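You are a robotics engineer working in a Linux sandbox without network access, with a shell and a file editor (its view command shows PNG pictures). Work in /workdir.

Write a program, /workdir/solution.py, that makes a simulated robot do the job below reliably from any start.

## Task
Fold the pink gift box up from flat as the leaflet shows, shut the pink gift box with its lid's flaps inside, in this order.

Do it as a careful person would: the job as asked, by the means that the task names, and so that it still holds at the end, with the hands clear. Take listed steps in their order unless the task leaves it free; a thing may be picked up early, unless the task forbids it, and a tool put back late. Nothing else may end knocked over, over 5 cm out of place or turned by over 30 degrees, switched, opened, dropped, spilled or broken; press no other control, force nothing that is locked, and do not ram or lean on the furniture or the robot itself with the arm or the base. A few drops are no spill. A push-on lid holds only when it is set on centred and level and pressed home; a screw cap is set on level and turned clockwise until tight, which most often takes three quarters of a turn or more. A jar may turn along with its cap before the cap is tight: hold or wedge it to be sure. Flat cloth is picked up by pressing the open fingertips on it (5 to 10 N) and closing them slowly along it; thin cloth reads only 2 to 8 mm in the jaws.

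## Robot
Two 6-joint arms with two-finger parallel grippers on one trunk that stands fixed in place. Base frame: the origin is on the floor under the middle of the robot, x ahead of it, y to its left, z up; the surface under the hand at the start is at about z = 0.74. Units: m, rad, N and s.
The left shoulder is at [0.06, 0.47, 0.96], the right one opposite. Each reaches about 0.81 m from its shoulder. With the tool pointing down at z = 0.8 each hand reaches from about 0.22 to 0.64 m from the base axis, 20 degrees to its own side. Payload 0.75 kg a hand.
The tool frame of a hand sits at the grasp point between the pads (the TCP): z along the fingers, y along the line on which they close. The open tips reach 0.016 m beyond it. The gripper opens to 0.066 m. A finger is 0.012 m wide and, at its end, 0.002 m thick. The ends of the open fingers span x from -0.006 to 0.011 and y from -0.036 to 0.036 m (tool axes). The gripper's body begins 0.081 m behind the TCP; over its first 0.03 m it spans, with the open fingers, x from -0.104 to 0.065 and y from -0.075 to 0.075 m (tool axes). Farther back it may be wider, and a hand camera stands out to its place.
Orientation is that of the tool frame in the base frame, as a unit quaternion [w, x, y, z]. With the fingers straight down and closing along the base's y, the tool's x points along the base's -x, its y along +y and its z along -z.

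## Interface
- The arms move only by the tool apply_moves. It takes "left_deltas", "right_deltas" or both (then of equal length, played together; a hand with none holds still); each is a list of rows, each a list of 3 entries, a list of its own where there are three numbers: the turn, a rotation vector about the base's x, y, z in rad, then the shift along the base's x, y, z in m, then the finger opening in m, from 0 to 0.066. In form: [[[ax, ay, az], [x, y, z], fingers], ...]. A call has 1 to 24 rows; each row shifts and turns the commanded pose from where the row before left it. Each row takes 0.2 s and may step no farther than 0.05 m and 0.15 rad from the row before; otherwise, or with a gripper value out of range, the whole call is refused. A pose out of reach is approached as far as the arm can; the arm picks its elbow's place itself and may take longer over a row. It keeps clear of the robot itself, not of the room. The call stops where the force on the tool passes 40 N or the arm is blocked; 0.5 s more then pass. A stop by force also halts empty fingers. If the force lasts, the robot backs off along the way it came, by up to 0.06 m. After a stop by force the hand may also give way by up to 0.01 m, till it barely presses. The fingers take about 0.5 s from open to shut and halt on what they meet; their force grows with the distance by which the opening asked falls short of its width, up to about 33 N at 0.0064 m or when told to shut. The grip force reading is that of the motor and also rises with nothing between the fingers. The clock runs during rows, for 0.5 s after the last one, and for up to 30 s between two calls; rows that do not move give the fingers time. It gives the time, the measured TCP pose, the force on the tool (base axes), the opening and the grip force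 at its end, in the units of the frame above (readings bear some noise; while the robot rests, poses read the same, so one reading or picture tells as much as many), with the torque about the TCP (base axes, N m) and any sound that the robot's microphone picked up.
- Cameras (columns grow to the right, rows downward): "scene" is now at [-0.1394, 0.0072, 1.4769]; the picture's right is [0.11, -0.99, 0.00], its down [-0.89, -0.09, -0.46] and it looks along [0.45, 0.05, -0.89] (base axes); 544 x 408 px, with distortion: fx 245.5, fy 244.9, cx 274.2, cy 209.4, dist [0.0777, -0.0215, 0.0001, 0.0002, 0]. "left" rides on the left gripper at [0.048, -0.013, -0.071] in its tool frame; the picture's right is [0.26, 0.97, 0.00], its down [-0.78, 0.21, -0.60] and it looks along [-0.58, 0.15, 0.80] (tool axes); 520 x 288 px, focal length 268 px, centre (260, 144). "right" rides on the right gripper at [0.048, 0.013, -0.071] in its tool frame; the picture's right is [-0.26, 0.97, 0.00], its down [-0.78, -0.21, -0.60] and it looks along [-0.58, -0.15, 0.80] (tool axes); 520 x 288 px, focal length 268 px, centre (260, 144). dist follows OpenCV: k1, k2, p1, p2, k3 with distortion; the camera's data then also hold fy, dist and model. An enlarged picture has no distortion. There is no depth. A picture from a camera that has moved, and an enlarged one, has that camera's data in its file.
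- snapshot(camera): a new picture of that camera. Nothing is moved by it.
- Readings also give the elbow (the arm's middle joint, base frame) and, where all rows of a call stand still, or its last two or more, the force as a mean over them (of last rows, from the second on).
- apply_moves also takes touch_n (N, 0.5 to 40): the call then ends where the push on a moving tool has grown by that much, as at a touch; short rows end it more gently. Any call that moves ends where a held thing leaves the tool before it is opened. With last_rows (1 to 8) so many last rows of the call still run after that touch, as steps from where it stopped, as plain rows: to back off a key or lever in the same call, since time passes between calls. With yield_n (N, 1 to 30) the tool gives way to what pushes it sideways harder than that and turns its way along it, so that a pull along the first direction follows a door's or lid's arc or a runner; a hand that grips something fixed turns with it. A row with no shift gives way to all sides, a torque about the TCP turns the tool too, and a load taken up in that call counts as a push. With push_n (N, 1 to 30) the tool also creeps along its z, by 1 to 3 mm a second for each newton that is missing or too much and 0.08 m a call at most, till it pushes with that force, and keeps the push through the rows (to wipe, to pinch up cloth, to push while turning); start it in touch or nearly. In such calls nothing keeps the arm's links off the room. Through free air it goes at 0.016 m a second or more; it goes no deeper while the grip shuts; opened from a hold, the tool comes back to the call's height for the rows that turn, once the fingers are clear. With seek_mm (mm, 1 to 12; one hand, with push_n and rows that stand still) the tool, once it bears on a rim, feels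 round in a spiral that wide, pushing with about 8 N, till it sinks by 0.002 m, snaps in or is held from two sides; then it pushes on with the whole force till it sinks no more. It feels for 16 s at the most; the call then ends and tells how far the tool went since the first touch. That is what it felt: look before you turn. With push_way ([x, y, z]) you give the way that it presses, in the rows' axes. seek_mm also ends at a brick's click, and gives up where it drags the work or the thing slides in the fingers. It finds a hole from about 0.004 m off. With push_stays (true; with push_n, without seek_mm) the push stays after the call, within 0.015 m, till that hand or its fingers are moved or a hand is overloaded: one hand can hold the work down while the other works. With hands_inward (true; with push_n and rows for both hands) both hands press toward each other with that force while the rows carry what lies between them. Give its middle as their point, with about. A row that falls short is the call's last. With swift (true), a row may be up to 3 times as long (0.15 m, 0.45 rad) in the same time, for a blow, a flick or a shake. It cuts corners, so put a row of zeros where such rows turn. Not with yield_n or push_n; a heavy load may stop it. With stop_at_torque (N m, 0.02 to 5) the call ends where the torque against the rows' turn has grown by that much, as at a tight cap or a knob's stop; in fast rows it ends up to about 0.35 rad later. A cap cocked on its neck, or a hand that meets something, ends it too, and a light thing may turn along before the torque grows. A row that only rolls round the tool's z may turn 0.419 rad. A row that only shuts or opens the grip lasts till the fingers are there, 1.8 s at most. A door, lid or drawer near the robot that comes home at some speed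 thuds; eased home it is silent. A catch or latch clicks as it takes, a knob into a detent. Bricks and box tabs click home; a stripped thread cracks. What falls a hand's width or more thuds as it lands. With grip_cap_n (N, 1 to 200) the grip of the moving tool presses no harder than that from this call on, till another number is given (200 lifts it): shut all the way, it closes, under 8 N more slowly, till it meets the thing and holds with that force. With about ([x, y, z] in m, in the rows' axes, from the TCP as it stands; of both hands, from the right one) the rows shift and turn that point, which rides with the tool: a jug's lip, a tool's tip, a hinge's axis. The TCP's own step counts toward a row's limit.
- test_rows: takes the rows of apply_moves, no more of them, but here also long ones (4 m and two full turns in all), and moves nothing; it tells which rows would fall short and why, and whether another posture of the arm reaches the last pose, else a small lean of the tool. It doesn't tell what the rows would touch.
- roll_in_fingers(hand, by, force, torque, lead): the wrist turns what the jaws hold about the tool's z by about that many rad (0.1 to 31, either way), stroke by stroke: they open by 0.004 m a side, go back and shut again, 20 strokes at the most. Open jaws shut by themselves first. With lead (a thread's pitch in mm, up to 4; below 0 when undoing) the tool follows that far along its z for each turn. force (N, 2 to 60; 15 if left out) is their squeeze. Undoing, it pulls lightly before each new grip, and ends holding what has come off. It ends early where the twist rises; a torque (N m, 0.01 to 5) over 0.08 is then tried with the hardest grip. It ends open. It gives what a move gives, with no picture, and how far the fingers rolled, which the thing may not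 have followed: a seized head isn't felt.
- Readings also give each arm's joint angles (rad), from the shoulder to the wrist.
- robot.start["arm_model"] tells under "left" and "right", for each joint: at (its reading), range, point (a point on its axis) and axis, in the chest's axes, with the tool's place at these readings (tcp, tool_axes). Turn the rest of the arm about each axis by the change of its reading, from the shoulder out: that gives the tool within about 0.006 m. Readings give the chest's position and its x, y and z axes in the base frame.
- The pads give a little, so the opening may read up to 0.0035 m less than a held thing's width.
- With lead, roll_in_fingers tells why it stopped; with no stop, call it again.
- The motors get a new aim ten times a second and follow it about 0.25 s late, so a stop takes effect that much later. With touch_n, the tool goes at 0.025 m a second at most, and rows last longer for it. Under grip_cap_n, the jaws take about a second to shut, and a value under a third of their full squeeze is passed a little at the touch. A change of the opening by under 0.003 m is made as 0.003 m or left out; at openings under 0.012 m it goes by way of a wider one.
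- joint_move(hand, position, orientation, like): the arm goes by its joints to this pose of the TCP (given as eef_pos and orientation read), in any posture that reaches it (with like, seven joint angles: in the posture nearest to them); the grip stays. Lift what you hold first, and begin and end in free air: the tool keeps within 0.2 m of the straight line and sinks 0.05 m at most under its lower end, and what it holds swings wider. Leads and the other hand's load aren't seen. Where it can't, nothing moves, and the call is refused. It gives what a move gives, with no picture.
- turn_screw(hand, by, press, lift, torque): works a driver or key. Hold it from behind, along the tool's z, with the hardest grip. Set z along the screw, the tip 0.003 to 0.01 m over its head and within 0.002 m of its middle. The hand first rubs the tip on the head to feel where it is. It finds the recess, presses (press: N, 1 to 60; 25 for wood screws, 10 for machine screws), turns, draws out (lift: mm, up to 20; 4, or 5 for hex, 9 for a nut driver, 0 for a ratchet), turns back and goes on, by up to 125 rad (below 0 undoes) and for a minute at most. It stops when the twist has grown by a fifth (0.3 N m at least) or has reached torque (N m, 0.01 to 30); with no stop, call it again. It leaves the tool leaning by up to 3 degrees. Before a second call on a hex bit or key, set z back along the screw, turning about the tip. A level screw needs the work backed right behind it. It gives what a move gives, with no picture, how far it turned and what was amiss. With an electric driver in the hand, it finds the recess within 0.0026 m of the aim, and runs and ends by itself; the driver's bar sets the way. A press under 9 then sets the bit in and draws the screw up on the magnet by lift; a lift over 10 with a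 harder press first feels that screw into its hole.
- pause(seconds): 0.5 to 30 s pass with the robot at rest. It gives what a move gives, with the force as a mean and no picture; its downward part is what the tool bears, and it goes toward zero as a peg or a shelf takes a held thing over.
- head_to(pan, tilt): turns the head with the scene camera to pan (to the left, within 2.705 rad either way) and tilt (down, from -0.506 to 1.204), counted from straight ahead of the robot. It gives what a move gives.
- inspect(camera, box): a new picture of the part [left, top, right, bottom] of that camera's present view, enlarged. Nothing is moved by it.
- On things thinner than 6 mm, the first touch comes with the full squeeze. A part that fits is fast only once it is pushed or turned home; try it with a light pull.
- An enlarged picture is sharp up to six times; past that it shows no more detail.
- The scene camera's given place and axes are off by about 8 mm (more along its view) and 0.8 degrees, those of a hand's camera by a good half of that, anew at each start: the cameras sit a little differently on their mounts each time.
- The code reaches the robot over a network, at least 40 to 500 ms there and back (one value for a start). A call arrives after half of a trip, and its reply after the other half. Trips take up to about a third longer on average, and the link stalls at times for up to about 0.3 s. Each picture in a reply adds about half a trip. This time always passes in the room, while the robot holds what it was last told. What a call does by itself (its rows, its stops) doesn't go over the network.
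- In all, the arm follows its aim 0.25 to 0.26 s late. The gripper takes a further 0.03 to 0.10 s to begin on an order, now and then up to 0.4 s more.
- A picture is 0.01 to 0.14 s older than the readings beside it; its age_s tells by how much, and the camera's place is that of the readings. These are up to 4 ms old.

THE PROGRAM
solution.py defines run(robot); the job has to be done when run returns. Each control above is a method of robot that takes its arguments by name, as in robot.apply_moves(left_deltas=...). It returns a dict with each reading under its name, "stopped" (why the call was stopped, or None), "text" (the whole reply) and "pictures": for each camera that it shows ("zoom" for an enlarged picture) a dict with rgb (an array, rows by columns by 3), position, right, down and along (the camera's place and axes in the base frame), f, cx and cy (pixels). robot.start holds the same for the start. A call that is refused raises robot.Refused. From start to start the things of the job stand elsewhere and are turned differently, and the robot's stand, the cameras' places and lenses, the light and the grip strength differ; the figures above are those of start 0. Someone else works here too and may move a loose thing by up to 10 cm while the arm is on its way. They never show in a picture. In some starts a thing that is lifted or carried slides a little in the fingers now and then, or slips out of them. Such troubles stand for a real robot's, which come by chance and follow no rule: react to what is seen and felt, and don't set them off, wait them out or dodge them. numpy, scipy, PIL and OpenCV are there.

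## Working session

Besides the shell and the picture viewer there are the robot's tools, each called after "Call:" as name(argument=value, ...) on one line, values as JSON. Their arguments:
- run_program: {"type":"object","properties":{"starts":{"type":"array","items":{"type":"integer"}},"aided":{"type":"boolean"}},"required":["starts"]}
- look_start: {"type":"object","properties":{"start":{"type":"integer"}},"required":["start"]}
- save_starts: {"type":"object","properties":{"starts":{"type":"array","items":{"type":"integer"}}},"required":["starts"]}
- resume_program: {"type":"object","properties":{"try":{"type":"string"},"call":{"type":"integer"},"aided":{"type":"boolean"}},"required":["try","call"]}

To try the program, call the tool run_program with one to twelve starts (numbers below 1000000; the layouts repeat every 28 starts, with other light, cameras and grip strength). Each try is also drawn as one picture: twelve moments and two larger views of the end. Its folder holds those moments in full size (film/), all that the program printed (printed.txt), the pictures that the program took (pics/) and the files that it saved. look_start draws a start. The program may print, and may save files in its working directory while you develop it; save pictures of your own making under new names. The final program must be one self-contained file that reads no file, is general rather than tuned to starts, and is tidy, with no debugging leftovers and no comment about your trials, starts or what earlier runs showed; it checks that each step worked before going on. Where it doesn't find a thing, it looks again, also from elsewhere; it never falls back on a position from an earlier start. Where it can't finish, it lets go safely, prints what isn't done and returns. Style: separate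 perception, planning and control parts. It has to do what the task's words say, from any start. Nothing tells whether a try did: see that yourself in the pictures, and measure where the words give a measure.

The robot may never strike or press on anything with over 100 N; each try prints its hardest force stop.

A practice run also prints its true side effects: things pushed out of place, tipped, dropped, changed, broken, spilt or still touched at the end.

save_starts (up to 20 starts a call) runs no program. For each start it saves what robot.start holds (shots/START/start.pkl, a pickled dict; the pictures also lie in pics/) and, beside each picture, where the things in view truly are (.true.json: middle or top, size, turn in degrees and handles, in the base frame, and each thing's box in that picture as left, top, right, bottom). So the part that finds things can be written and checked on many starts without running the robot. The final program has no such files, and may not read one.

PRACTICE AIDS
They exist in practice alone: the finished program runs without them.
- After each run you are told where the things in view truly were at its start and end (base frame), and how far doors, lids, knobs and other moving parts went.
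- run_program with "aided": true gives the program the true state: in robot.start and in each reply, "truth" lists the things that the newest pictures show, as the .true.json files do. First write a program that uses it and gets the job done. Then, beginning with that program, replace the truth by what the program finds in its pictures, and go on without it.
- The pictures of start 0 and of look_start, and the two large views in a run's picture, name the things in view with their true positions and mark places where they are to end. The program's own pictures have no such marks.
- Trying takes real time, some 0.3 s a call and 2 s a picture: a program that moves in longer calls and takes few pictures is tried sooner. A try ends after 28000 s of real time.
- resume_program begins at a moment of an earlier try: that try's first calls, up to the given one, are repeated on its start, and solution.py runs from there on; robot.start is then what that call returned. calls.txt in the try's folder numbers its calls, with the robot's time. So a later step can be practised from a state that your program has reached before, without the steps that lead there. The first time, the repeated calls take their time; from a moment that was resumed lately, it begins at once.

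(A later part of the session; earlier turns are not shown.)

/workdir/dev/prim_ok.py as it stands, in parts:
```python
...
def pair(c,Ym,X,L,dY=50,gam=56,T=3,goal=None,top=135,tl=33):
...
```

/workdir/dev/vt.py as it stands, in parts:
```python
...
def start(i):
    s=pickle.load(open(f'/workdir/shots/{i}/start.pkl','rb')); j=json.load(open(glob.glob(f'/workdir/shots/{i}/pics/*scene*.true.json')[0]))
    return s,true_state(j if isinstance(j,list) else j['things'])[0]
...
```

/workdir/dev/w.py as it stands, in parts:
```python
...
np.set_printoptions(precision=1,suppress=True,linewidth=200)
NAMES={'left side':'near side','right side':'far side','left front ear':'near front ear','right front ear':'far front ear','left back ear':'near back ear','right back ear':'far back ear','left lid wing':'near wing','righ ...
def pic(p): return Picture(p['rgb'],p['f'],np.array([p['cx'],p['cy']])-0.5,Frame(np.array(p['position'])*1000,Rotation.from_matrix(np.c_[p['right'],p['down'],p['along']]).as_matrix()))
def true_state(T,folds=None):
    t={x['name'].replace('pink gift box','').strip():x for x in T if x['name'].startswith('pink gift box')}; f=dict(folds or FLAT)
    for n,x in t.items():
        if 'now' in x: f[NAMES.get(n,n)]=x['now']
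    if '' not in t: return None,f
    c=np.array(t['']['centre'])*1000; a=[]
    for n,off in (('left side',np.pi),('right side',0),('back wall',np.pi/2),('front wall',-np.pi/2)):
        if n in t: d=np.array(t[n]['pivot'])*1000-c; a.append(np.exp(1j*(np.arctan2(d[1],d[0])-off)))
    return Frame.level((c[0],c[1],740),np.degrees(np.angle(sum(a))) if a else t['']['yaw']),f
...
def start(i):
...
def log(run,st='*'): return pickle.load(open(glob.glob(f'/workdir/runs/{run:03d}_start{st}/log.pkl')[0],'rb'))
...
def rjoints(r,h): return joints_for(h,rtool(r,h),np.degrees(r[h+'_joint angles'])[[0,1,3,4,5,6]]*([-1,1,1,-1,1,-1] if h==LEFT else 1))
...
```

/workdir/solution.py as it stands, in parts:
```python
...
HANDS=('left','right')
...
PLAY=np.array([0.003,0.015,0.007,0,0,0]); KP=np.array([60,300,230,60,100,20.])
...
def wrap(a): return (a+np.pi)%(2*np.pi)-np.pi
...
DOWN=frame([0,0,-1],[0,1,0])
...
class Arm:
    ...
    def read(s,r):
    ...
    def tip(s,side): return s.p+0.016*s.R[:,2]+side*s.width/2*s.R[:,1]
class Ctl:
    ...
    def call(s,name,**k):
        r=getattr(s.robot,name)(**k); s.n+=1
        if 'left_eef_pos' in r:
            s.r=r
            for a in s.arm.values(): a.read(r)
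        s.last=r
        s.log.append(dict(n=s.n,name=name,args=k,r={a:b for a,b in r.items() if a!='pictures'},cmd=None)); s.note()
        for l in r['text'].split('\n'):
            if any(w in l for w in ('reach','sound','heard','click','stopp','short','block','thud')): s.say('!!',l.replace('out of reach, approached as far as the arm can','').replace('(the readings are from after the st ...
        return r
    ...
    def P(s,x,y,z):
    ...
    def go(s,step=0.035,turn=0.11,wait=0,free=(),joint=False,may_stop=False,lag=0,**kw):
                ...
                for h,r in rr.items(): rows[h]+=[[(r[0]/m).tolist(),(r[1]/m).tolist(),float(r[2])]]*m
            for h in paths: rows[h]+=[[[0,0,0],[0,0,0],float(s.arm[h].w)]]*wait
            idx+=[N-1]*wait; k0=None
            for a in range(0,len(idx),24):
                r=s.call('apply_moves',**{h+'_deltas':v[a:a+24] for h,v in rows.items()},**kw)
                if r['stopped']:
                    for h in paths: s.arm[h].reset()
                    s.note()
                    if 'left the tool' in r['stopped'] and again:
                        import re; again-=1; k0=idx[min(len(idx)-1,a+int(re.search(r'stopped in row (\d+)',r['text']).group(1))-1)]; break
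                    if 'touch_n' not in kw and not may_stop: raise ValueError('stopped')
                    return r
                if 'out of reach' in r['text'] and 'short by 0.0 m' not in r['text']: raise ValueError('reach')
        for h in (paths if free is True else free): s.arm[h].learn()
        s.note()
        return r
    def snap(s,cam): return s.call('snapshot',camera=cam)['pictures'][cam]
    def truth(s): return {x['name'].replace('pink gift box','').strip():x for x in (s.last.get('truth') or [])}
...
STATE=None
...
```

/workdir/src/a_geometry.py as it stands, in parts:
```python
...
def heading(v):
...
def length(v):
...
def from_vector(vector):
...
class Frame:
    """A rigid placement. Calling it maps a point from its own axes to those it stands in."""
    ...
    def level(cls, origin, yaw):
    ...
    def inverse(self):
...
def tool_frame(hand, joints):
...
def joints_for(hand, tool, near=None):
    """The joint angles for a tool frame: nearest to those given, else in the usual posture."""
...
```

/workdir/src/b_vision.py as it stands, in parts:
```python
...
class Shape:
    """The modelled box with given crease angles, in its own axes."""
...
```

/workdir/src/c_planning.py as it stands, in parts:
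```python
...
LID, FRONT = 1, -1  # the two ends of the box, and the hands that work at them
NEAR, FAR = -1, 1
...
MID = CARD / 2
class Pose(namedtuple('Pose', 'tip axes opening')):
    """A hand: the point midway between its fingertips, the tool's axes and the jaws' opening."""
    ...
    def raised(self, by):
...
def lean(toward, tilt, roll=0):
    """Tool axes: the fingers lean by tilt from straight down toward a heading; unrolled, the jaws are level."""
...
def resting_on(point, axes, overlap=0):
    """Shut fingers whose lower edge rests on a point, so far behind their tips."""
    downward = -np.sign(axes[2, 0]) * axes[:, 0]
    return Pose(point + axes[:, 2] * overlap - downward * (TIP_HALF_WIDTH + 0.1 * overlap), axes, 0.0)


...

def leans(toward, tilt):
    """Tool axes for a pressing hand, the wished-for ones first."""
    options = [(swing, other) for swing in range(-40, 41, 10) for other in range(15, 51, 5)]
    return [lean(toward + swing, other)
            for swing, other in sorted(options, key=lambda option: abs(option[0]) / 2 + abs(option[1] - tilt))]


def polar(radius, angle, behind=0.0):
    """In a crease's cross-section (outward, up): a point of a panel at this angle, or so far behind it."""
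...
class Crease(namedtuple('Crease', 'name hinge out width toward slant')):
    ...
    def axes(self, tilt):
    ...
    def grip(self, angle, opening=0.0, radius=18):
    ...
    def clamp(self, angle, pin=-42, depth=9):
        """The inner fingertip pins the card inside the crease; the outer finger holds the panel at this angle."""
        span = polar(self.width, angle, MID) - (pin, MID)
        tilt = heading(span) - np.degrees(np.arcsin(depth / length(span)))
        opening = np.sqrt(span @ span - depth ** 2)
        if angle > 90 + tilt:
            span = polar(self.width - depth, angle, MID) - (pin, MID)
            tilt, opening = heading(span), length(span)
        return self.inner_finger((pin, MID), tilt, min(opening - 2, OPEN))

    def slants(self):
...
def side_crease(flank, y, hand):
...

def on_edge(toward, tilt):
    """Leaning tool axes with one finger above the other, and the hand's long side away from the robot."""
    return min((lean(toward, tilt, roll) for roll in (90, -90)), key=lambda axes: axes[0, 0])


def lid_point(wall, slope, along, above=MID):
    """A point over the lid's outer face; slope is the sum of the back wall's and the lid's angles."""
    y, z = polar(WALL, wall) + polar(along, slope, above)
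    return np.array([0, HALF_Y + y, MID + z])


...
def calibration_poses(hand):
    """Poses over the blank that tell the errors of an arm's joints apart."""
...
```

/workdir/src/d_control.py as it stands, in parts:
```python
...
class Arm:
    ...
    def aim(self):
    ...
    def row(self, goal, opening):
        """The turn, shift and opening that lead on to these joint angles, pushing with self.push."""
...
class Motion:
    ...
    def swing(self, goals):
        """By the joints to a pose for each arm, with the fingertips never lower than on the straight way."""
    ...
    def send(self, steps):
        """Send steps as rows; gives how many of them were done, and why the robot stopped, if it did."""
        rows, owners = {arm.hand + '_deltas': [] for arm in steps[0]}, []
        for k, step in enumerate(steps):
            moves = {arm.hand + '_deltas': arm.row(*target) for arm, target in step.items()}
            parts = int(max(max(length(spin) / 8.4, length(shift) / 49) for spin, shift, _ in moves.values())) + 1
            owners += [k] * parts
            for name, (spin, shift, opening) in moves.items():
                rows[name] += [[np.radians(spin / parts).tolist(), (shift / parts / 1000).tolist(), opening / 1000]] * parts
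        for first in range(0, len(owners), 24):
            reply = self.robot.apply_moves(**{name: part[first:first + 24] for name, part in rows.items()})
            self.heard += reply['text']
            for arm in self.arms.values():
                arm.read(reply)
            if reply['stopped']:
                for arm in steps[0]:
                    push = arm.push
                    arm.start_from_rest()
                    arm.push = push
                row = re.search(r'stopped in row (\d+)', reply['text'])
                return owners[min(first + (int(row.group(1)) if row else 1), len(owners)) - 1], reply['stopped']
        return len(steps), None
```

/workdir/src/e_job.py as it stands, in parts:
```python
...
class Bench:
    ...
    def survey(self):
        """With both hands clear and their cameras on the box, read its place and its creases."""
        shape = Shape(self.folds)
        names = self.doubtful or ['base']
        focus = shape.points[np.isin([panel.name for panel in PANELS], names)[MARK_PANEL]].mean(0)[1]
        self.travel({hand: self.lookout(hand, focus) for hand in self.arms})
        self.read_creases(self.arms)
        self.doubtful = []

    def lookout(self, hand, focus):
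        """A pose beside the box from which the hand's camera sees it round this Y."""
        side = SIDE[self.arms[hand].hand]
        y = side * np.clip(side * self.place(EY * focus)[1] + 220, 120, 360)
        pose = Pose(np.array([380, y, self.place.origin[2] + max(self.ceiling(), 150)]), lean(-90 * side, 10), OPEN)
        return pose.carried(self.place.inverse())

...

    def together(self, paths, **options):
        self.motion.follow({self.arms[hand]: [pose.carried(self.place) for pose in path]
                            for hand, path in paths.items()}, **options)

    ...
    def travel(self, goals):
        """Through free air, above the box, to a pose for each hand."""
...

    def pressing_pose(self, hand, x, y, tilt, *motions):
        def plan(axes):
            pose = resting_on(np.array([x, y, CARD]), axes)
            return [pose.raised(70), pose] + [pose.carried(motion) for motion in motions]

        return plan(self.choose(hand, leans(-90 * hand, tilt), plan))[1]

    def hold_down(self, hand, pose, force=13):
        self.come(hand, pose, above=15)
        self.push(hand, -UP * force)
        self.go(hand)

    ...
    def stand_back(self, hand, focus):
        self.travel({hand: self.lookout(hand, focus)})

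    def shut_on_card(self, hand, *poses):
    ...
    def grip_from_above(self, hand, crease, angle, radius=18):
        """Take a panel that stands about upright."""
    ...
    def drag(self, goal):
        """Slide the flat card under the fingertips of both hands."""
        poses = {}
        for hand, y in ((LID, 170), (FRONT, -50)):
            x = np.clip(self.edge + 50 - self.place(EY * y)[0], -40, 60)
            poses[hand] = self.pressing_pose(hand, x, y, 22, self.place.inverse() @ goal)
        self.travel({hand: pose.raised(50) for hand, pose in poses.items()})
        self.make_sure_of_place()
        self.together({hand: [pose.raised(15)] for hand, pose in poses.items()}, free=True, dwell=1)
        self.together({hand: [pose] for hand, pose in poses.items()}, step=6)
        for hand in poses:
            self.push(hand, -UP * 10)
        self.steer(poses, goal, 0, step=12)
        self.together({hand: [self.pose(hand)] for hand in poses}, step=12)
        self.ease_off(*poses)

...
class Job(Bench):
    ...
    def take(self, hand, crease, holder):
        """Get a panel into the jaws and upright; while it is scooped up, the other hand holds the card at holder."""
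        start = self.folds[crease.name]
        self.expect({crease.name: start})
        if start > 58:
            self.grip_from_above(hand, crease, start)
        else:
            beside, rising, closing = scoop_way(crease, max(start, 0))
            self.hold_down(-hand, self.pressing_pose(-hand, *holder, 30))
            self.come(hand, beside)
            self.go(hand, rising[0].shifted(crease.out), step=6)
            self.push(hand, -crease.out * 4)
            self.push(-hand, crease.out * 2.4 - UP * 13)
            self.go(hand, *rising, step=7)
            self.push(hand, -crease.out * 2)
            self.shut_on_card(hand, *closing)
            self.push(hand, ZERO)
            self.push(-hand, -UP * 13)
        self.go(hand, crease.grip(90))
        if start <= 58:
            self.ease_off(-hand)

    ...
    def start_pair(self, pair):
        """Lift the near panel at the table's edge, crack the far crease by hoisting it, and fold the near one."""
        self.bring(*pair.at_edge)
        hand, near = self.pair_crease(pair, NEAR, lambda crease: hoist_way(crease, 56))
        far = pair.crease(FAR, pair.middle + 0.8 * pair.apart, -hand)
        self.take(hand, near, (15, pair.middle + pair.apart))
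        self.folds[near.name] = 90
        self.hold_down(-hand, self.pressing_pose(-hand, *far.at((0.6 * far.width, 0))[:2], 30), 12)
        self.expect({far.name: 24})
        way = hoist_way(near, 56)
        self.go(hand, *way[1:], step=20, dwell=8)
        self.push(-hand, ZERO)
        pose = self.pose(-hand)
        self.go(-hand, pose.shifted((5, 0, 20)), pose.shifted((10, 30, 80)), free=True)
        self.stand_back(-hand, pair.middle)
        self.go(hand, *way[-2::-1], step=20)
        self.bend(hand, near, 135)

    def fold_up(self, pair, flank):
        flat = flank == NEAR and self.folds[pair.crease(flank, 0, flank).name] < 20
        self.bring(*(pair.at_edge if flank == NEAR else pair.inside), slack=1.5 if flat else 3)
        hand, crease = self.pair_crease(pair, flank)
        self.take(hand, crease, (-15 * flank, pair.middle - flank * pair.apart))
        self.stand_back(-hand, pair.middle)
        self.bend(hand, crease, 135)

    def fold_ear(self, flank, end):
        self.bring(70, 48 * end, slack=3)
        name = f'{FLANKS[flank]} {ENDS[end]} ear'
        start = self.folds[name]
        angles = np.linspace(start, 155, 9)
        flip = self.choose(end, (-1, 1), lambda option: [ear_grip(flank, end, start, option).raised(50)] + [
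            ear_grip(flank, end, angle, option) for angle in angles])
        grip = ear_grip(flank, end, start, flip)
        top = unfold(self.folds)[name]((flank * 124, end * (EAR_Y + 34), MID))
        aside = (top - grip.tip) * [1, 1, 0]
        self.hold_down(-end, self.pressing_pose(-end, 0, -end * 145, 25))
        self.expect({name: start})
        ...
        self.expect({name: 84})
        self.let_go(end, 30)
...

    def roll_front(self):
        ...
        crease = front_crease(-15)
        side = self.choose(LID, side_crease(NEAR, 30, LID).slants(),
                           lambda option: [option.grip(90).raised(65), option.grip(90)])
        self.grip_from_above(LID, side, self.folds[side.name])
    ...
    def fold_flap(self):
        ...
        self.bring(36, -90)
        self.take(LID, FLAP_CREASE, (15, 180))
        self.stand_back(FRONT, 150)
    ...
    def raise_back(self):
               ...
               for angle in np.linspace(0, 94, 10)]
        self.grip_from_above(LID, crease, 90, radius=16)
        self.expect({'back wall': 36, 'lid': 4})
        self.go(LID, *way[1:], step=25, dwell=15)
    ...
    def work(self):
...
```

```bash
cd /workdir && cat > dev/wrap.py <<'EOF'


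# ---------------- dev wrapper
import pickle, base64, time, traceback, zlib
np.set_printoptions(precision=1,suppress=True,linewidth=200)
AB=lambda n:''.join(w[0] for w in n.split()).upper() if ' ' in n else n
class Stop(BaseException): pass
class Spy:
    def __init__(s,robot,n): s.robot,s.n,s.log,s.start,s.Refused,s.t,s.job=robot,n,[],robot.start,robot.Refused,0,None; s.truth={}; s.fresh={}; s.out=open('out.txt','w'); s.task=''
    def say(s,*a): print(s.n,*a,file=s.out,flush=True)
    def __getattr__(s,name):
        def call(**k):
            r=getattr(s.robot,name)(**k); s.n+=1; s.t=r.get('t',s.t); e=dict(n=s.n,name=name,task=s.task,r={a:b for a,b in r.items() if a not in('pictures','text')})
            if name in('snapshot','inspect'):
                s.fresh={x['name'][13:].strip():x for x in r.get('truth') or [] if x['name'].startswith('pink gift box')}; s.truth.update(s.fresh)
                p=dict(next(iter(r['pictures'].values()))); p['rgb']=cv2.imencode('.jpg',p['rgb'][...,::-1],[cv2.IMWRITE_JPEG_QUALITY,96,cv2.IMWRITE_JPEG_SAMPLING_FACTOR,cv2.IMWRITE_JPEG_SAMPLING_FACTOR_444])[1]; e['pic']=p; e['cam']=k['camera']; e['true']=s.state()
                if s.job: e['belief']=(s.job.place.origin,s.job.place.axes,dict(s.job.folds),list(s.job.doubtful))
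            else:
                e['r'].pop('truth',None)
                for l in r['text'].split('\n'):
                    if any(w in l for w in ('reach','sound','heard','click','stopp','short','block','thud')) and 'left the tool' not in l: s.say('!!',l.replace('out of reach, approached as far as the arm can','').replace('(the readings are from after the stop); the commanded pose is now the measured one','')[:130])
            s.log.append(e); return r
        return call
    def state(s):
        t=s.truth
        if '' not in t or 'left side' not in t or 'right side' not in t: return None
        piv=lambda n:np.array(t[n]['pivot'][:2])*1000; sw=piv('left side')[0]>piv('right side')[0]; f={}
        for n,x in t.items():
            if 'now' in x: f[n.replace('left','far' if sw else 'near').replace('right','near' if sw else 'far').replace('lid ','')]=x['now']
        d=(piv('right side')-piv('left side'))*(-1 if sw else 1)
        return (*(np.array(t['']['centre'][:2])*1000),heading(d),t[''].get('tilt',0)),f
def plain(o):
    if isinstance(o,Frame): return ('F',o.origin.tolist(),o.axes.tolist())
    if isinstance(o,np.ndarray): return ('A',o.tolist())
    if isinstance(o,dict): return {k:plain(v) for k,v in o.items()}
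    return o.item() if isinstance(o,np.generic) else o
def fancy(o):
    if isinstance(o,tuple) and o and o[0]=='F': return Frame(o[1],o[2])
    if isinstance(o,tuple) and o and o[0]=='A': return np.array(o[1])
    if isinstance(o,dict): return {k:fancy(v) for k,v in o.items()}
    return o
class DevJob(Job):
    depth=0
    def dump(s):
        w=s.eyes.whole
        return plain(dict(job={k:v for k,v in s.__dict__.items() if k not in('eyes','motion','arms','spy','watch')},arms={h:dict(a.__dict__) for h,a in s.motion.arms.items()},head=s.eyes.head,mounts=s.eyes.mounts,whole=w and dict(size=w.rgb.shape,focal=w.focal,centre=w.centre,camera=w.camera),bias=getattr(s.spy,'bias',None) if 'bias' in s.spy.__dict__ else None))
    def load(s,d):
        d=fancy(d); s.__dict__.update(d['job']); s.eyes.head,s.eyes.mounts=d['head'],d['mounts']; w=d['whole']; s.eyes.whole=Picture(np.zeros(w['size'],np.uint8),w['focal'],w['centre'],w['camera']); s.spy.bias=d['bias']
        for h,a in s.motion.arms.items(): a.__dict__.update(d['arms'][h]); s.arms[SIDE[h]*s.place.handedness]=a
    def next_step(s):
        step=super().next_step(); spy=s.spy
        if spy.log: spy.log[-1]['check']=s.dump()
        pickle.dump(spy.log,open('log.pkl','wb'))
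        if step and UNTIL and UNTIL in step[0]: raise Stop
        spy.task=step[0] if step else 'end'; spy.say('==',spy.task,'t=%.0f'%spy.t); return step
    def compare(s,tag,folds=True):
        st=s.spy.state()
        if st is None: return s.spy.say(tag,'%.0f %.0f %.1f'%(*s.place.origin[:2],s.place.yaw),{AB(k):round(v) for k,v in s.folds.items() if abs(v)>4} if folds else '')
        (x,y,yaw,tilt),f=st; true=Frame.level((x,y,740),yaw); mine=Frame.level((*s.place.origin[:2],740),s.place.yaw)
        if s.spy.__dict__.get('bias') is None: s.spy.bias=true@mine.inverse()
        e=true.inverse()@s.spy.bias@mine; bad=max(abs(e.origin[0]),abs(e.origin[1]),abs(e.yaw)*2.5)>2.5; last=s.spy.__dict__.setdefault('last',dict(FLAT))
        if folds or bad: s.spy.say(tag,'%.0f %.0f %.1f'%(x,y,yaw),'tilt %s'%tilt if tilt else '','ERR %.0f %.0f %.1f'%(*e.origin[:2],e.yaw) if bad else '',*[f'{AB(n)}={v:.0f}'+(f'(saw {s.folds[n]:.0f})' if abs(v-s.folds[n])>4 else '') for n,v in f.items() if folds and (abs(v-last[n])>2.5 or abs(v-s.folds[n])>4)])
        if folds: last.update(f)
    def read_creases(s,hands):
        s.depth=1
        try: super().read_creases(hands)
        finally: s.depth=0; s.compare(' seen')
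    def track(s):
        v=super().track()
        if not s.depth: s.compare(' track',False)
        return v
    def calibrate(s):
        super().calibrate(); s.spy.say('cal',*[a.offsets for a in s.motion.arms.values()],'edge %.0f'%s.edge,'%.0f %.0f'%tuple(s.place.origin[:2]))
    def retreat(s):
        import sys; s.spy.say('MISHAP',sys.exc_info()[1]); s.peek(); super().retreat()
    def peek(s,*a):
        s.eyes.box(s.place,s.folds); st=s.spy.state(); last=s.spy.__dict__.get('last',FLAT)
        s.spy.say('  .',*a,*(['%.0f %.0f %.0f'%st[0][:3]]+[f'{AB(n)}={v:.0f}' for n,v in st[1].items() if abs(v-last[n])>2.5] if st else []),*[f"{'L' if h>0 else 'F'}{s.pose(h).tip.round()}e{(s.pose(h).tip-s.aim(h).tip).round()}w{s.arms[h].width:.0f}".replace('.','').replace('  ',' ') for h in s.arms if s.aim(h).tip[2]<125])
    def together(s,paths,**k):
        super().together(paths,**k)
        if any(w in s.spy.task for w in WATCH) and not k.get('free'):
            import sys; f=sys._getframe(1)
            while f.f_code.co_name in('go','together'): f=f.f_back
            if f.f_code.co_name not in('come','steer','hold_down','let_go','retreat'): s.peek(f.f_code.co_name[:6])
def run(robot):
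    spy=Spy(robot,STATE[0] if STATE else 0)
    if STATE: spy.start=STATE[2]
    job=DevJob(spy); job.spy=spy; spy.job=job
    if STATE: job.load(STATE[1])
    try: job.work()
    except Stop: pass
    except Exception: spy.say(traceback.format_exc())
    finally: spy.say('end t=%.0f'%spy.t); pickle.dump(spy.log,open('log.pkl','wb'))
EOF
cat > dev/mk <<'EOF'
#!/usr/bin/env python3
"""mk [final] [until=..] [watch=a,b] [from=RUN:START:CALL]"""
import sys,glob,pickle
a=dict(x.split('=') if '=' in x else (x,1) for x in sys.argv[1:]); s=''.join(open(f).read() for f in sorted(glob.glob('/workdir/src/*.py')))
if 'final' not in a:
    st=None
    if 'from' in a:
        r,i,n=map(int,a['from'].split(':')); L=pickle.load(open(f'/workdir/runs/{r:03d}_start{i}/log.pkl','rb'))
        st=(n,[e for e in L if e['n']==n][0]['check'],[e['r'] for e in L if e['n']<=n and 'left_eef_pos' in e['r']][-1])
    s+=f"\nSTATE={st!r}\nUNTIL={a.get('until')!r}\nWATCH={[w for w in a.get('watch','').split(',') if w]!r}\n"+open('/workdir/dev/wrap.py').read()
compile(s,'solution.py','exec'); open('/workdir/solution.py','w').write(s)
EOF
chmod +x dev/mk
cat > dev/dry.py <<'EOF'
"""kinematic dry run of src with ideal outcomes: python3 dev/dry.py [x y yaw handedness]"""
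exec(open('/workdir/dev/w.py').read())
from scipy.spatial import cKDTree
def cloud(lo,hi,d=12):
    g=np.stack(np.meshgrid(*[np.linspace(a,b,max(2,int((b-a)/d)+1)) for a,b in zip(lo,hi)]),-1).reshape(-1,3); return g[((g==lo)|(g==hi)).any(1)]
BODY=np.vstack([cloud((-22,-75,-111),(22,75,-81)),cloud((-104,-22,-125),(-22,22,-81)),cloud((22,-28,-110),(65,28,-66)),cloud((-32,-32,-235),(32,32,-111))])
def fingers(w): return np.array([[3.5+sx*(4.9+k*14),s*(w/2+t*(2+k*26)),16-97*k] for s in(-1,1) for k in np.linspace(0,1,12) for sx in(-1,1) for t in(0,1)])
class Fake:
    Refused=ValueError
    def __init__(s):
        s.start=start(0)[0]; s.q={h:rjoints(s.start,h) for h in HANDS}; s.w=dict.fromkeys(HANDS,66.); s.t=s.n=0; s.worst={}; s.job=None
    def note(s,k,v): s.worst[k]=min(s.worst.get(k,(1e9,)),(round(float(v)),s.where))
    def apply_moves(s,**k):
        f=sys._getframe(1); names=[]
        while f: names.append((f.f_code.co_name,f.f_lineno,f.f_code.co_filename)); f=f.f_back
        s.where='/'.join([f'{a}:{b}' for a,b,c in names if 'e_job' in c and a not in('go','together','work')][:2]); s.n+=1; N=len(next(iter(k.values()))); assert N<=24; s.t+=0.7+0.2*N
        for i in range(N):
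            for h in HANDS:
                if h+'_deltas' in k:
                    t,d,w=k[h+'_deltas'][i]; assert length(t)<=0.15 and length(d)<=0.05 and 0<=w<=0.066
                    T=tool_frame(h,s.q[h]); q=joints_for(h,Frame(T.origin+np.array(d)*1000,from_vector(np.degrees(t))@T.axes),s.q[h]); s.note('jump',-np.abs(q-s.q[h]).max()); s.q[h]=q; s.w[h]=w*1000
                    s.note('q1',69-q[1]); s.note('q2',q[2]); s.note('q4',q[4])
            T={h:tool_frame(h,s.q[h]) for h in HANDS}; P={h:T[h](np.vstack([BODY,fingers(s.w[h])])) for h in HANDS}
            if length(T[LEFT].origin-T[RIGHT].origin)<330: s.note('hands',cKDTree(P[LEFT]).query(P[RIGHT])[0].min())
            for h in HANDS:
                B=T[h](BODY); m=B[:,0]>305
                if m.any(): s.note('table',B[m,2].min()-740)
                if 'travel' in s.where: s.note('box',cKDTree(s.job.place(Shape(s.job.folds).points)).query(P[h])[0].min())
                s.note('plate',np.hypot(np.maximum(P[h][:,0]-180,0),np.maximum(P[h][:,2]-830,0)).min()); s.note('leaflet',600-P[h][:,0].max())
        r=dict(text='click',stopped=None)
        for h in HANDS:
            T=tool_frame(h,s.q[h]); q=Rotation.from_matrix(T.axes).as_quat(); j=np.zeros(7); j[[0,1,3,4,5,6]]=np.radians(s.q[h])*([-1,1,1,-1,1,-1] if h==LEFT else 1)
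            r.update({h+'_eef_pos':T.origin/1000,h+'_orientation':[q[3],*q[:3]],h+'_joint angles':j,h+'_gripper_width':max(s.w[h],2)/1000})
        return r
PLAY*=0; STIFFNESS=STIFFNESS*1e6
A=[float(x) for x in sys.argv[1:]] or [480,-45,10,1]
LIM=dict(jump=-16,q1=2,q2=27,q4=12,hands=22,table=14,box=16,plate=25,leaflet=5)
class Dry(Job):
    def track(s): pass
    def read_creases(s,h): pass
    def calibrate(s):
        s.place=Frame.level((A[0],A[1],740),A[2])@Frame(ZERO,np.diag([1,A[3],1])); s.edge=319
        s.motion.swing({arm: Pose(np.array([370, SIDE[hand] * 330, TABLE_Z + 200]), DOWN, OPEN) for hand, arm in s.motion.arms.items()})
        for hand, arm in s.motion.arms.items():
            aside = arm.aim
            for pose in calibration_poses(hand): s.motion.swing({arm: pose})
            s.motion.swing({arm: aside}); s.arms[SIDE[hand]*s.place.handedness]=arm
    def next_step(s):
        w={k:v for k,v in R.worst.items() if v[0]<LIM[k]}
        if w: print(getattr(s,'name',''),'|',*[f'{k}={v[0]}@{v[1]}' for k,v in w.items()])
        R.worst={}; st=super().next_step(); s.name=st and st[0]; return st
    def retreat(s):
        import traceback; print([f'{f.name}:{f.lineno}' for f in traceback.extract_tb(sys.exc_info()[2]) if 'e_job' in f.filename],{h:q.round() for h,q in R.q.items()}); sys.exit()
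R=Fake(); J=Dry(R); R.job=J; J.work(); print('calls',R.n,'t %.0f'%R.t)
EOF
python3 dev/dry.py
```

```text
finding the box | leaflet=-11@
raising the sides | box=3@travel:139/come:143 plate=18@come:146/take:285 leaflet=-22@start_pair:327 hands=3@travel:139/come:143
raising the far side | jump=-25@bend:302/fold_up:338 plate=17@let_go:177/carry:258
turning in the far back ear | box=11@travel:139/come:143
turning in the near back ear | box=11@travel:139/come:143
turning in the far front ear | plate=17@come:146/grip_from_above:183 hands=20@travel:139/stand_back:166
rolling the front wall in | box=3@travel:139/come:143 plate=17@come:146/grip_from_above:183 hands=10@let_go:177/roll_front:393
raising the wings | box=3@travel:139/come:143 plate=19@come:146/take:285 leaflet=0@start_pair:327 hands=10@ease_off:163/take:296
raising the far wing | jump=-21@bend:302/fold_up:338 box=12@travel:139/come:143 hands=2@take:289/fold_up:336/workdir/src/c_planning.py:110: RuntimeWarning: invalid value encountered in arcsin
  tilt = heading(span) - np.degrees(np.arcsin(depth / length(span)))
/workdir/src/c_planning.py:111: RuntimeWarning: invalid value encountered in sqrt
  opening = np.sqrt(span @ span - depth ** 2)
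numpy/linalg/_linalg.py:2431: RuntimeWarning: invalid value encountered in det
  r = _umath_linalg.det(a, signature=signature)
Traceback (most recent call last):
  File "/workdir/dev/dry.py", line 54, in <module>
    R=Fake(); J=Dry(R); R.job=J; J.work(); print('calls',R.n,'t %.0f'%R.t)
                                 ~~~~~~^^
  File "/workdir/src/e_job.py", line 553, in work
    method(*arguments)
    ~~~~~~^^^^^^^^^^^^
  File "/workdir/src/e_job.py", line 424, in flatten_wing
    self.go(hand, *map(crease.clamp, angles), lag=1, swing=4, dwell=8)
    ~~~~~~~^^^^^^^^^^^^^^^^^^^^^^^^^^^^^^^^^^^^^^^^^^^^^^^^^^^^^^^^^^^
  File "/workdir/src/e_job.py", line 123, in go
    self.together({hand: poses or [self.aim(hand)]}, **options)
    ~~~~~~~~~~~~~^^^^^^^^^^^^^^^^^^^^^^^^^^^^^^^^^^^^^^^^^^^^^^
  File "/workdir/src/e_job.py", line 119, in together
    self.motion.follow({self.arms[hand]: [pose.carried(self.place) for pose in path]
    ~~~~~~~~~~~~~~~~~~^^^^^^^^^^^^^^^^^^^^^^^^^^^^^^^^^^^^^^^^^^^^^^^^^^^^^^^^^^^^^^
  File "/workdir/src/d_control.py", line 91, in follow
    rows = max(rows_between(path[k], path[k + 1], step, swing) for path in paths.values())
  File "/workdir/src/d_control.py", line 91, in <genexpr>
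    rows = max(rows_between(path[k], path[k + 1], step, swing) for path in paths.values())
               ~~~~~~~~~~~~^^^^^^^^^^^^^^^^^^^^^^^^^^^^^^^^^^^
  File "/workdir/src/d_control.py", line 64, in rows_between
    length(to_vector(end.axes @ start.axes.T)) / swing) - 1e-6)))
           ~~~~~~~~~^^^^^^^^^^^^^^^^^^^^^^^^^
  File "/workdir/src/a_geometry.py", line 49, in to_vector
    return np.degrees(Rotation.from_matrix(rotation).as_rotvec())
                      ~~~~~~~~~~~~~~~~~~~~^^^^^^^^^^
  File "scipy/spatial/transform/_rotation.pyx", line 1159, in scipy.spatial.transform._rotation.Rotation.from_matrix
numpy.linalg.LinAlgError: SVD did not converge
```

```bash
cd /workdir && python3 - <<'EOF'
import json,glob
o=[]
for i in range(20):
    j=json.load(open(glob.glob(f'shots/{i}/pics/*scene*.true.json')[0])); T=j if isinstance(j,list) else j['things']
    o+=[(round(t['centre'][0]*1000),round(t['centre'][1]*1000),round(t.get('yaw',0))) for t in T if t['name']=='leaflet']
    if i==0: print([t for t in T if t['name']=='leaflet'])
print(o)
s=open('src/c_planning.py').read()
s=s.replace('''        span = polar(self.width, angle, MID) - (pin, MID)
        tilt = heading(span) - np.degrees(np.arcsin(depth / length(span)))
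        opening = np.sqrt(span @ span - depth ** 2)
''','''        span = polar(self.width, angle, MID) - (pin, MID)
        opening = np.sqrt(max(span @ span - depth ** 2, 0))
        tilt = heading(span) - heading((opening, depth))
''')
open('src/c_planning.py','w').write(s)
s=open('dev/dry.py').read()
s=s.replace("BODY=np.vstack([cloud((-22,-75,-111),(22,75,-81)),cloud((-104,-22,-125),(-22,22,-81)),cloud((22,-28,-110),(65,28,-66)),cloud((-32,-32,-235),(32,32,-111))])","PARTS=dict(rail=cloud((-22,-75,-111),(22,75,-81)),d405=cloud((-104,-22,-125),(-22,22,-81)),cam=cloud((22,-28,-110),(65,28,-66)),wrist=cloud((-32,-32,-235),(32,32,-111)))\nBODY=np.vstack(list(PARTS.values())); PN=[k for k,v in PARTS.items() for _ in v]+['finger']*200")
s=s.replace("def note(s,k,v): s.worst[k]=min(s.worst.get(k,(1e9,)),(round(float(v)),s.where))","def note(s,k,v,x=''): s.worst[k]=min(s.worst.get(k,(1e9,)),(round(float(v)),s.where+x))")
s=s.replace("s.note('hands',cKDTree(P[LEFT]).query(P[RIGHT])[0].min())","d,j=cKDTree(P[LEFT]).query(P[RIGHT]); m=d.argmin(); s.note('hands',d[m],f'[{PN[j[m]]},{PN[m]},{i+1}/{N}]')")
s=s.replace("if 'travel' in s.where: s.note('box',cKDTree(s.job.place(Shape(s.job.folds).points)).query(P[h])[0].min())","if h+'_deltas' in k: Q=s.job.place(Shape(s.job.folds).points); d=cKDTree(Q).query(P[h] if 'travel' in s.where and s.job.arms[LID].aim.tip[2]>0 else B)[0]; s.note('box',d.min() if 'travel' in s.where or not s.job.motion.arms[h].holding else 99,f'[{h[0]}{PN[d.argmin()]}]')")
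s=s.replace("s.note('leaflet',600-P[h][:,0].max())","s.note('leaflet',(600+0.5*(P[h][:,2]-740)-P[h][:,0]).min())")
s=s.replace("if 'e_job' in c and a not in('go','together','work')][:2])","if 'e_job' in c and a not in('go','together','work')][:3]).replace('grip_from_above','gfa')")
s=s.replace("plate=25","plate=15")
open('dev/dry.py','w').write(s)
EOF
python3 dev/dry.py
```

```text
[{'name': 'leaflet', 'centre': [0.743, -0.09, 0.873], 'size': [0.42, 0.193, 0.265], 'yaw': -89.0, 'tilt': 0, 'foot_top_z': [0.74, 1.005], 'box': [270, 26, 401, 127]}]
[(743, -90, -89), (725, -51, -85), (727, 0, -90), (741, 20, -90), (741, 20, -90), (744, 35, -92), (698, 27, -90), (744, 44, -88), (745, 50, -91), (741, 16, -88), (740, 32, -89), (712, 114, -93), (741, 20, -90), (736, 19, -94)]
raising the sides | hands=3@travel:139/come:143/hold_down:156[d405,d405,3/5]
raising the far side | jump=-25@bend:302/fold_up:338
turning in the far front ear | hands=20@travel:139/stand_back:166/carry:259[d405,d405,3/8]
rolling the front wall in | hands=10@let_go:177/roll_front:393[d405,cam,1/3]
raising the wings | hands=10@ease_off:163/take:296/start_pair:319[rail,d405,2/3]
raising the far wing | jump=-21@bend:302/fold_up:338 box=12@come:146/hold_down:156/take:284[rcam] hands=2@take:289/fold_up:336[rail,d405,6/8]
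setting the far wing | jump=-19@flatten_wing:426
raising the lid's flap | jump=-18@bend:302/fold_flap:438 box=15@come:146/hold_down:156/take:284[rcam] hands=12@ease_off:163/take:296/fold_flap:436[d405,d405,1/3]
raising the back wall | hands=4@travel:139/survey:88[rail,d405,1/18]
Done: the box is folded up and its lid is shut.
calls 339 t 693
```

```bash
cd /workdir && python3 - <<'EOF'
s=open('src/c_planning.py').read()
s=s.replace('''def leans(toward, tilt):
    """Tool axes for a pressing hand, the wished-for ones first."""
    options = [(swing, other) for swing in range(-40, 41, 10) for other in range(15, 51, 5)]
    return [lean(toward + swing, other)
''','''def on_edge(toward, tilt, flank=FAR):
    """Leaning tool axes with one finger above the other, and the long side of the hand's body toward a flank."""
    return min((lean(toward, tilt, roll) for roll in (90, -90)), key=lambda axes: flank * axes[0, 0])


def leans(toward, tilt, flank):
    """Tool axes for a pressing hand, the wished-for ones first; with a flank, on edge toward it."""
    options = [(swing, other) for swing in range(-40, 41, 10) for other in range(15, 51, 5)]
    return [on_edge(toward + swing, other, flank) if flank else lean(toward + swing, other)
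''')
a=s.index('def on_edge(toward, tilt):'); b=s.index('def lid_point')
s=s[:a]+s[b:]
s=s.replace('''    downward = -np.sign(axes[2, 0]) * axes[:, 0]
''','''    downward = -np.sign(round(axes[2, 0], 3)) * axes[:, 0]
''')
open('src/c_planning.py','w').write(s)
s=open('src/e_job.py').read()
s=s.replace("def pressing_pose(self, hand, x, y, tilt, *motions):","def pressing_pose(self, hand, x, y, flank=None, motions=()):").replace("leans(-90 * hand, tilt), plan","leans(-90 * hand, 25, flank), plan")
s=s.replace("self.pressing_pose(hand, x, y, 22, self.place.inverse() @ goal)","self.pressing_pose(hand, x, y, motions=[self.place.inverse() @ goal])")
s=s.replace("self.pressing_pose(-hand, *holder, 30)","self.pressing_pose(-hand, *holder, flank=NEAR if crease.out[0] > 0 else FAR)")
s=s.replace("[:2], 30), 12)","[:2]), 12)").replace("-end * 145, 25))","-end * 145))")
s=s.replace("side_crease(NEAR, 30, LID).slants()","side_crease(NEAR, 38, LID)._replace(slant=30).slants()")
s=s.replace("        self.travel({hand: self.lookout(hand, focus) for hand in self.arms})\n","        for hand in sorted(self.arms, key=lambda hand: abs(self.arms[hand].aim.tip[1])):\n            self.stand_back(hand, focus)\n")
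s=s.replace("+ 220, 120, 360)","+ 220, 160, 360)")
s=s.replace('''        self.travel({hand: self.lookout(hand, focus)})
''','''        pose = self.lookout(hand, focus)
        if length(pose.tip - self.aim(hand).tip) > 25:
            self.travel({hand: pose})
''')
open('src/e_job.py','w').write(s)
s=open('src/d_control.py').read()
s=s.replace('''            moves = {arm.hand + '_deltas': arm.row(*target) for arm, target in step.items()}
            parts = int(max(max(length(spin) / 8.4, length(shift) / 49) for spin, shift, _ in moves.values())) + 1
''','''            jump = max(np.abs(goal - arm.goal).max() for arm, (goal, _) in step.items())
            moves = {arm.hand + '_deltas': arm.row(*target) for arm, target in step.items()}
            parts = 1 + int(max(max(length(spin) / 8.4, length(shift) / 49, jump / 11)
                                for spin, shift, _ in moves.values()))
''')
open('src/d_control.py','w').write(s)
EOF
python3 dev/dry.py; python3 dev/dry.py 435 100 -20 -1 | head -3
```

```text
rolling the front wall in | q4=8@come:147/gfa:186/roll_front:369
raising the wings | hands=19@ease_off:164/take:299/start_pair:322[cam,d405,2/3]
raising the far wing | hands=9@shut_on_card:172/take:294/fold_up:339[d405,cam,2/9]
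raising the lid's flap | hands=17@ease_off:164/take:299/fold_flap:439[rail,cam,2/3]
raising the back wall | hands=6@travel:139/stand_back:169/survey:89[rail,d405,3/4]
Done: the box is folded up and its lid is shut.
calls 348 t 738
rolling the front wall in | q4=8@come:147/gfa:186/roll_front:369
raising the wings | hands=19@ease_off:164/take:299/start_pair:322[d405,cam,2/3]
raising the far wing | hands=9@shut_on_card:172/take:294/fold_up:339[cam,d405,2/9]
```

```bash
cd /workdir && python3 - <<'EOF'
s=open('src/e_job.py').read()
s=s.replace("lambda option: [option.grip(90).raised(65), option.grip(90)])","lambda option: [option.grip(90).raised(65), option.grip(90), option.grip(74)])")
s=s.replace("(15, pair.middle + pair.apart))","(15, pair.middle + 50))").replace("(-15 * flank, pair.middle - flank * pair.apart))","(-15 * flank, pair.middle - flank * 50))")
s=s.replace("        self.grip_from_above(LID, crease, 90, radius=16)\n","        self.stand_back(FRONT, -150)\n        self.grip_from_above(LID, crease, 90, radius=16)\n")
s=s.replace("self.take(LID, FLAP_CREASE, (15, 180))","self.take(LID, FLAP_CREASE, (20, 165))")
open('src/e_job.py','w').write(s)
EOF
python3 dev/dry.py; dev/mk until=turning; cat > dev/o <<'EOF'
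#!/bin/bash
# last run's out.txt for all starts (or: o RUN [START])
cd /workdir; r=${1:-$(ls runs | tail -1 | cut -d_ -f1)}; r=$(printf %03d $((10#$r)))
for d in runs/${r}_start${2:-*}; do echo "#### $d"; cat $d/out.txt | cut -c1-${W:-230}; done
EOF
df -h /workdir | tail -1; du -sh runs
```

```text
rolling the front wall in | hands=16@let_go:180/roll_front:396[d405,cam,1/3]
raising the far wing | hands=18@shut_on_card:172/take:294/fold_up:339[d405,cam,1/9]
raising the back wall | hands=19@travel:140/come:144/gfa:186[d405,d405,11/14]
Done: the box is folded up and its lid is shut.
calls 349 t 740
/dev/vda        252G  2.5G   79G   3% /
766M	runs
```

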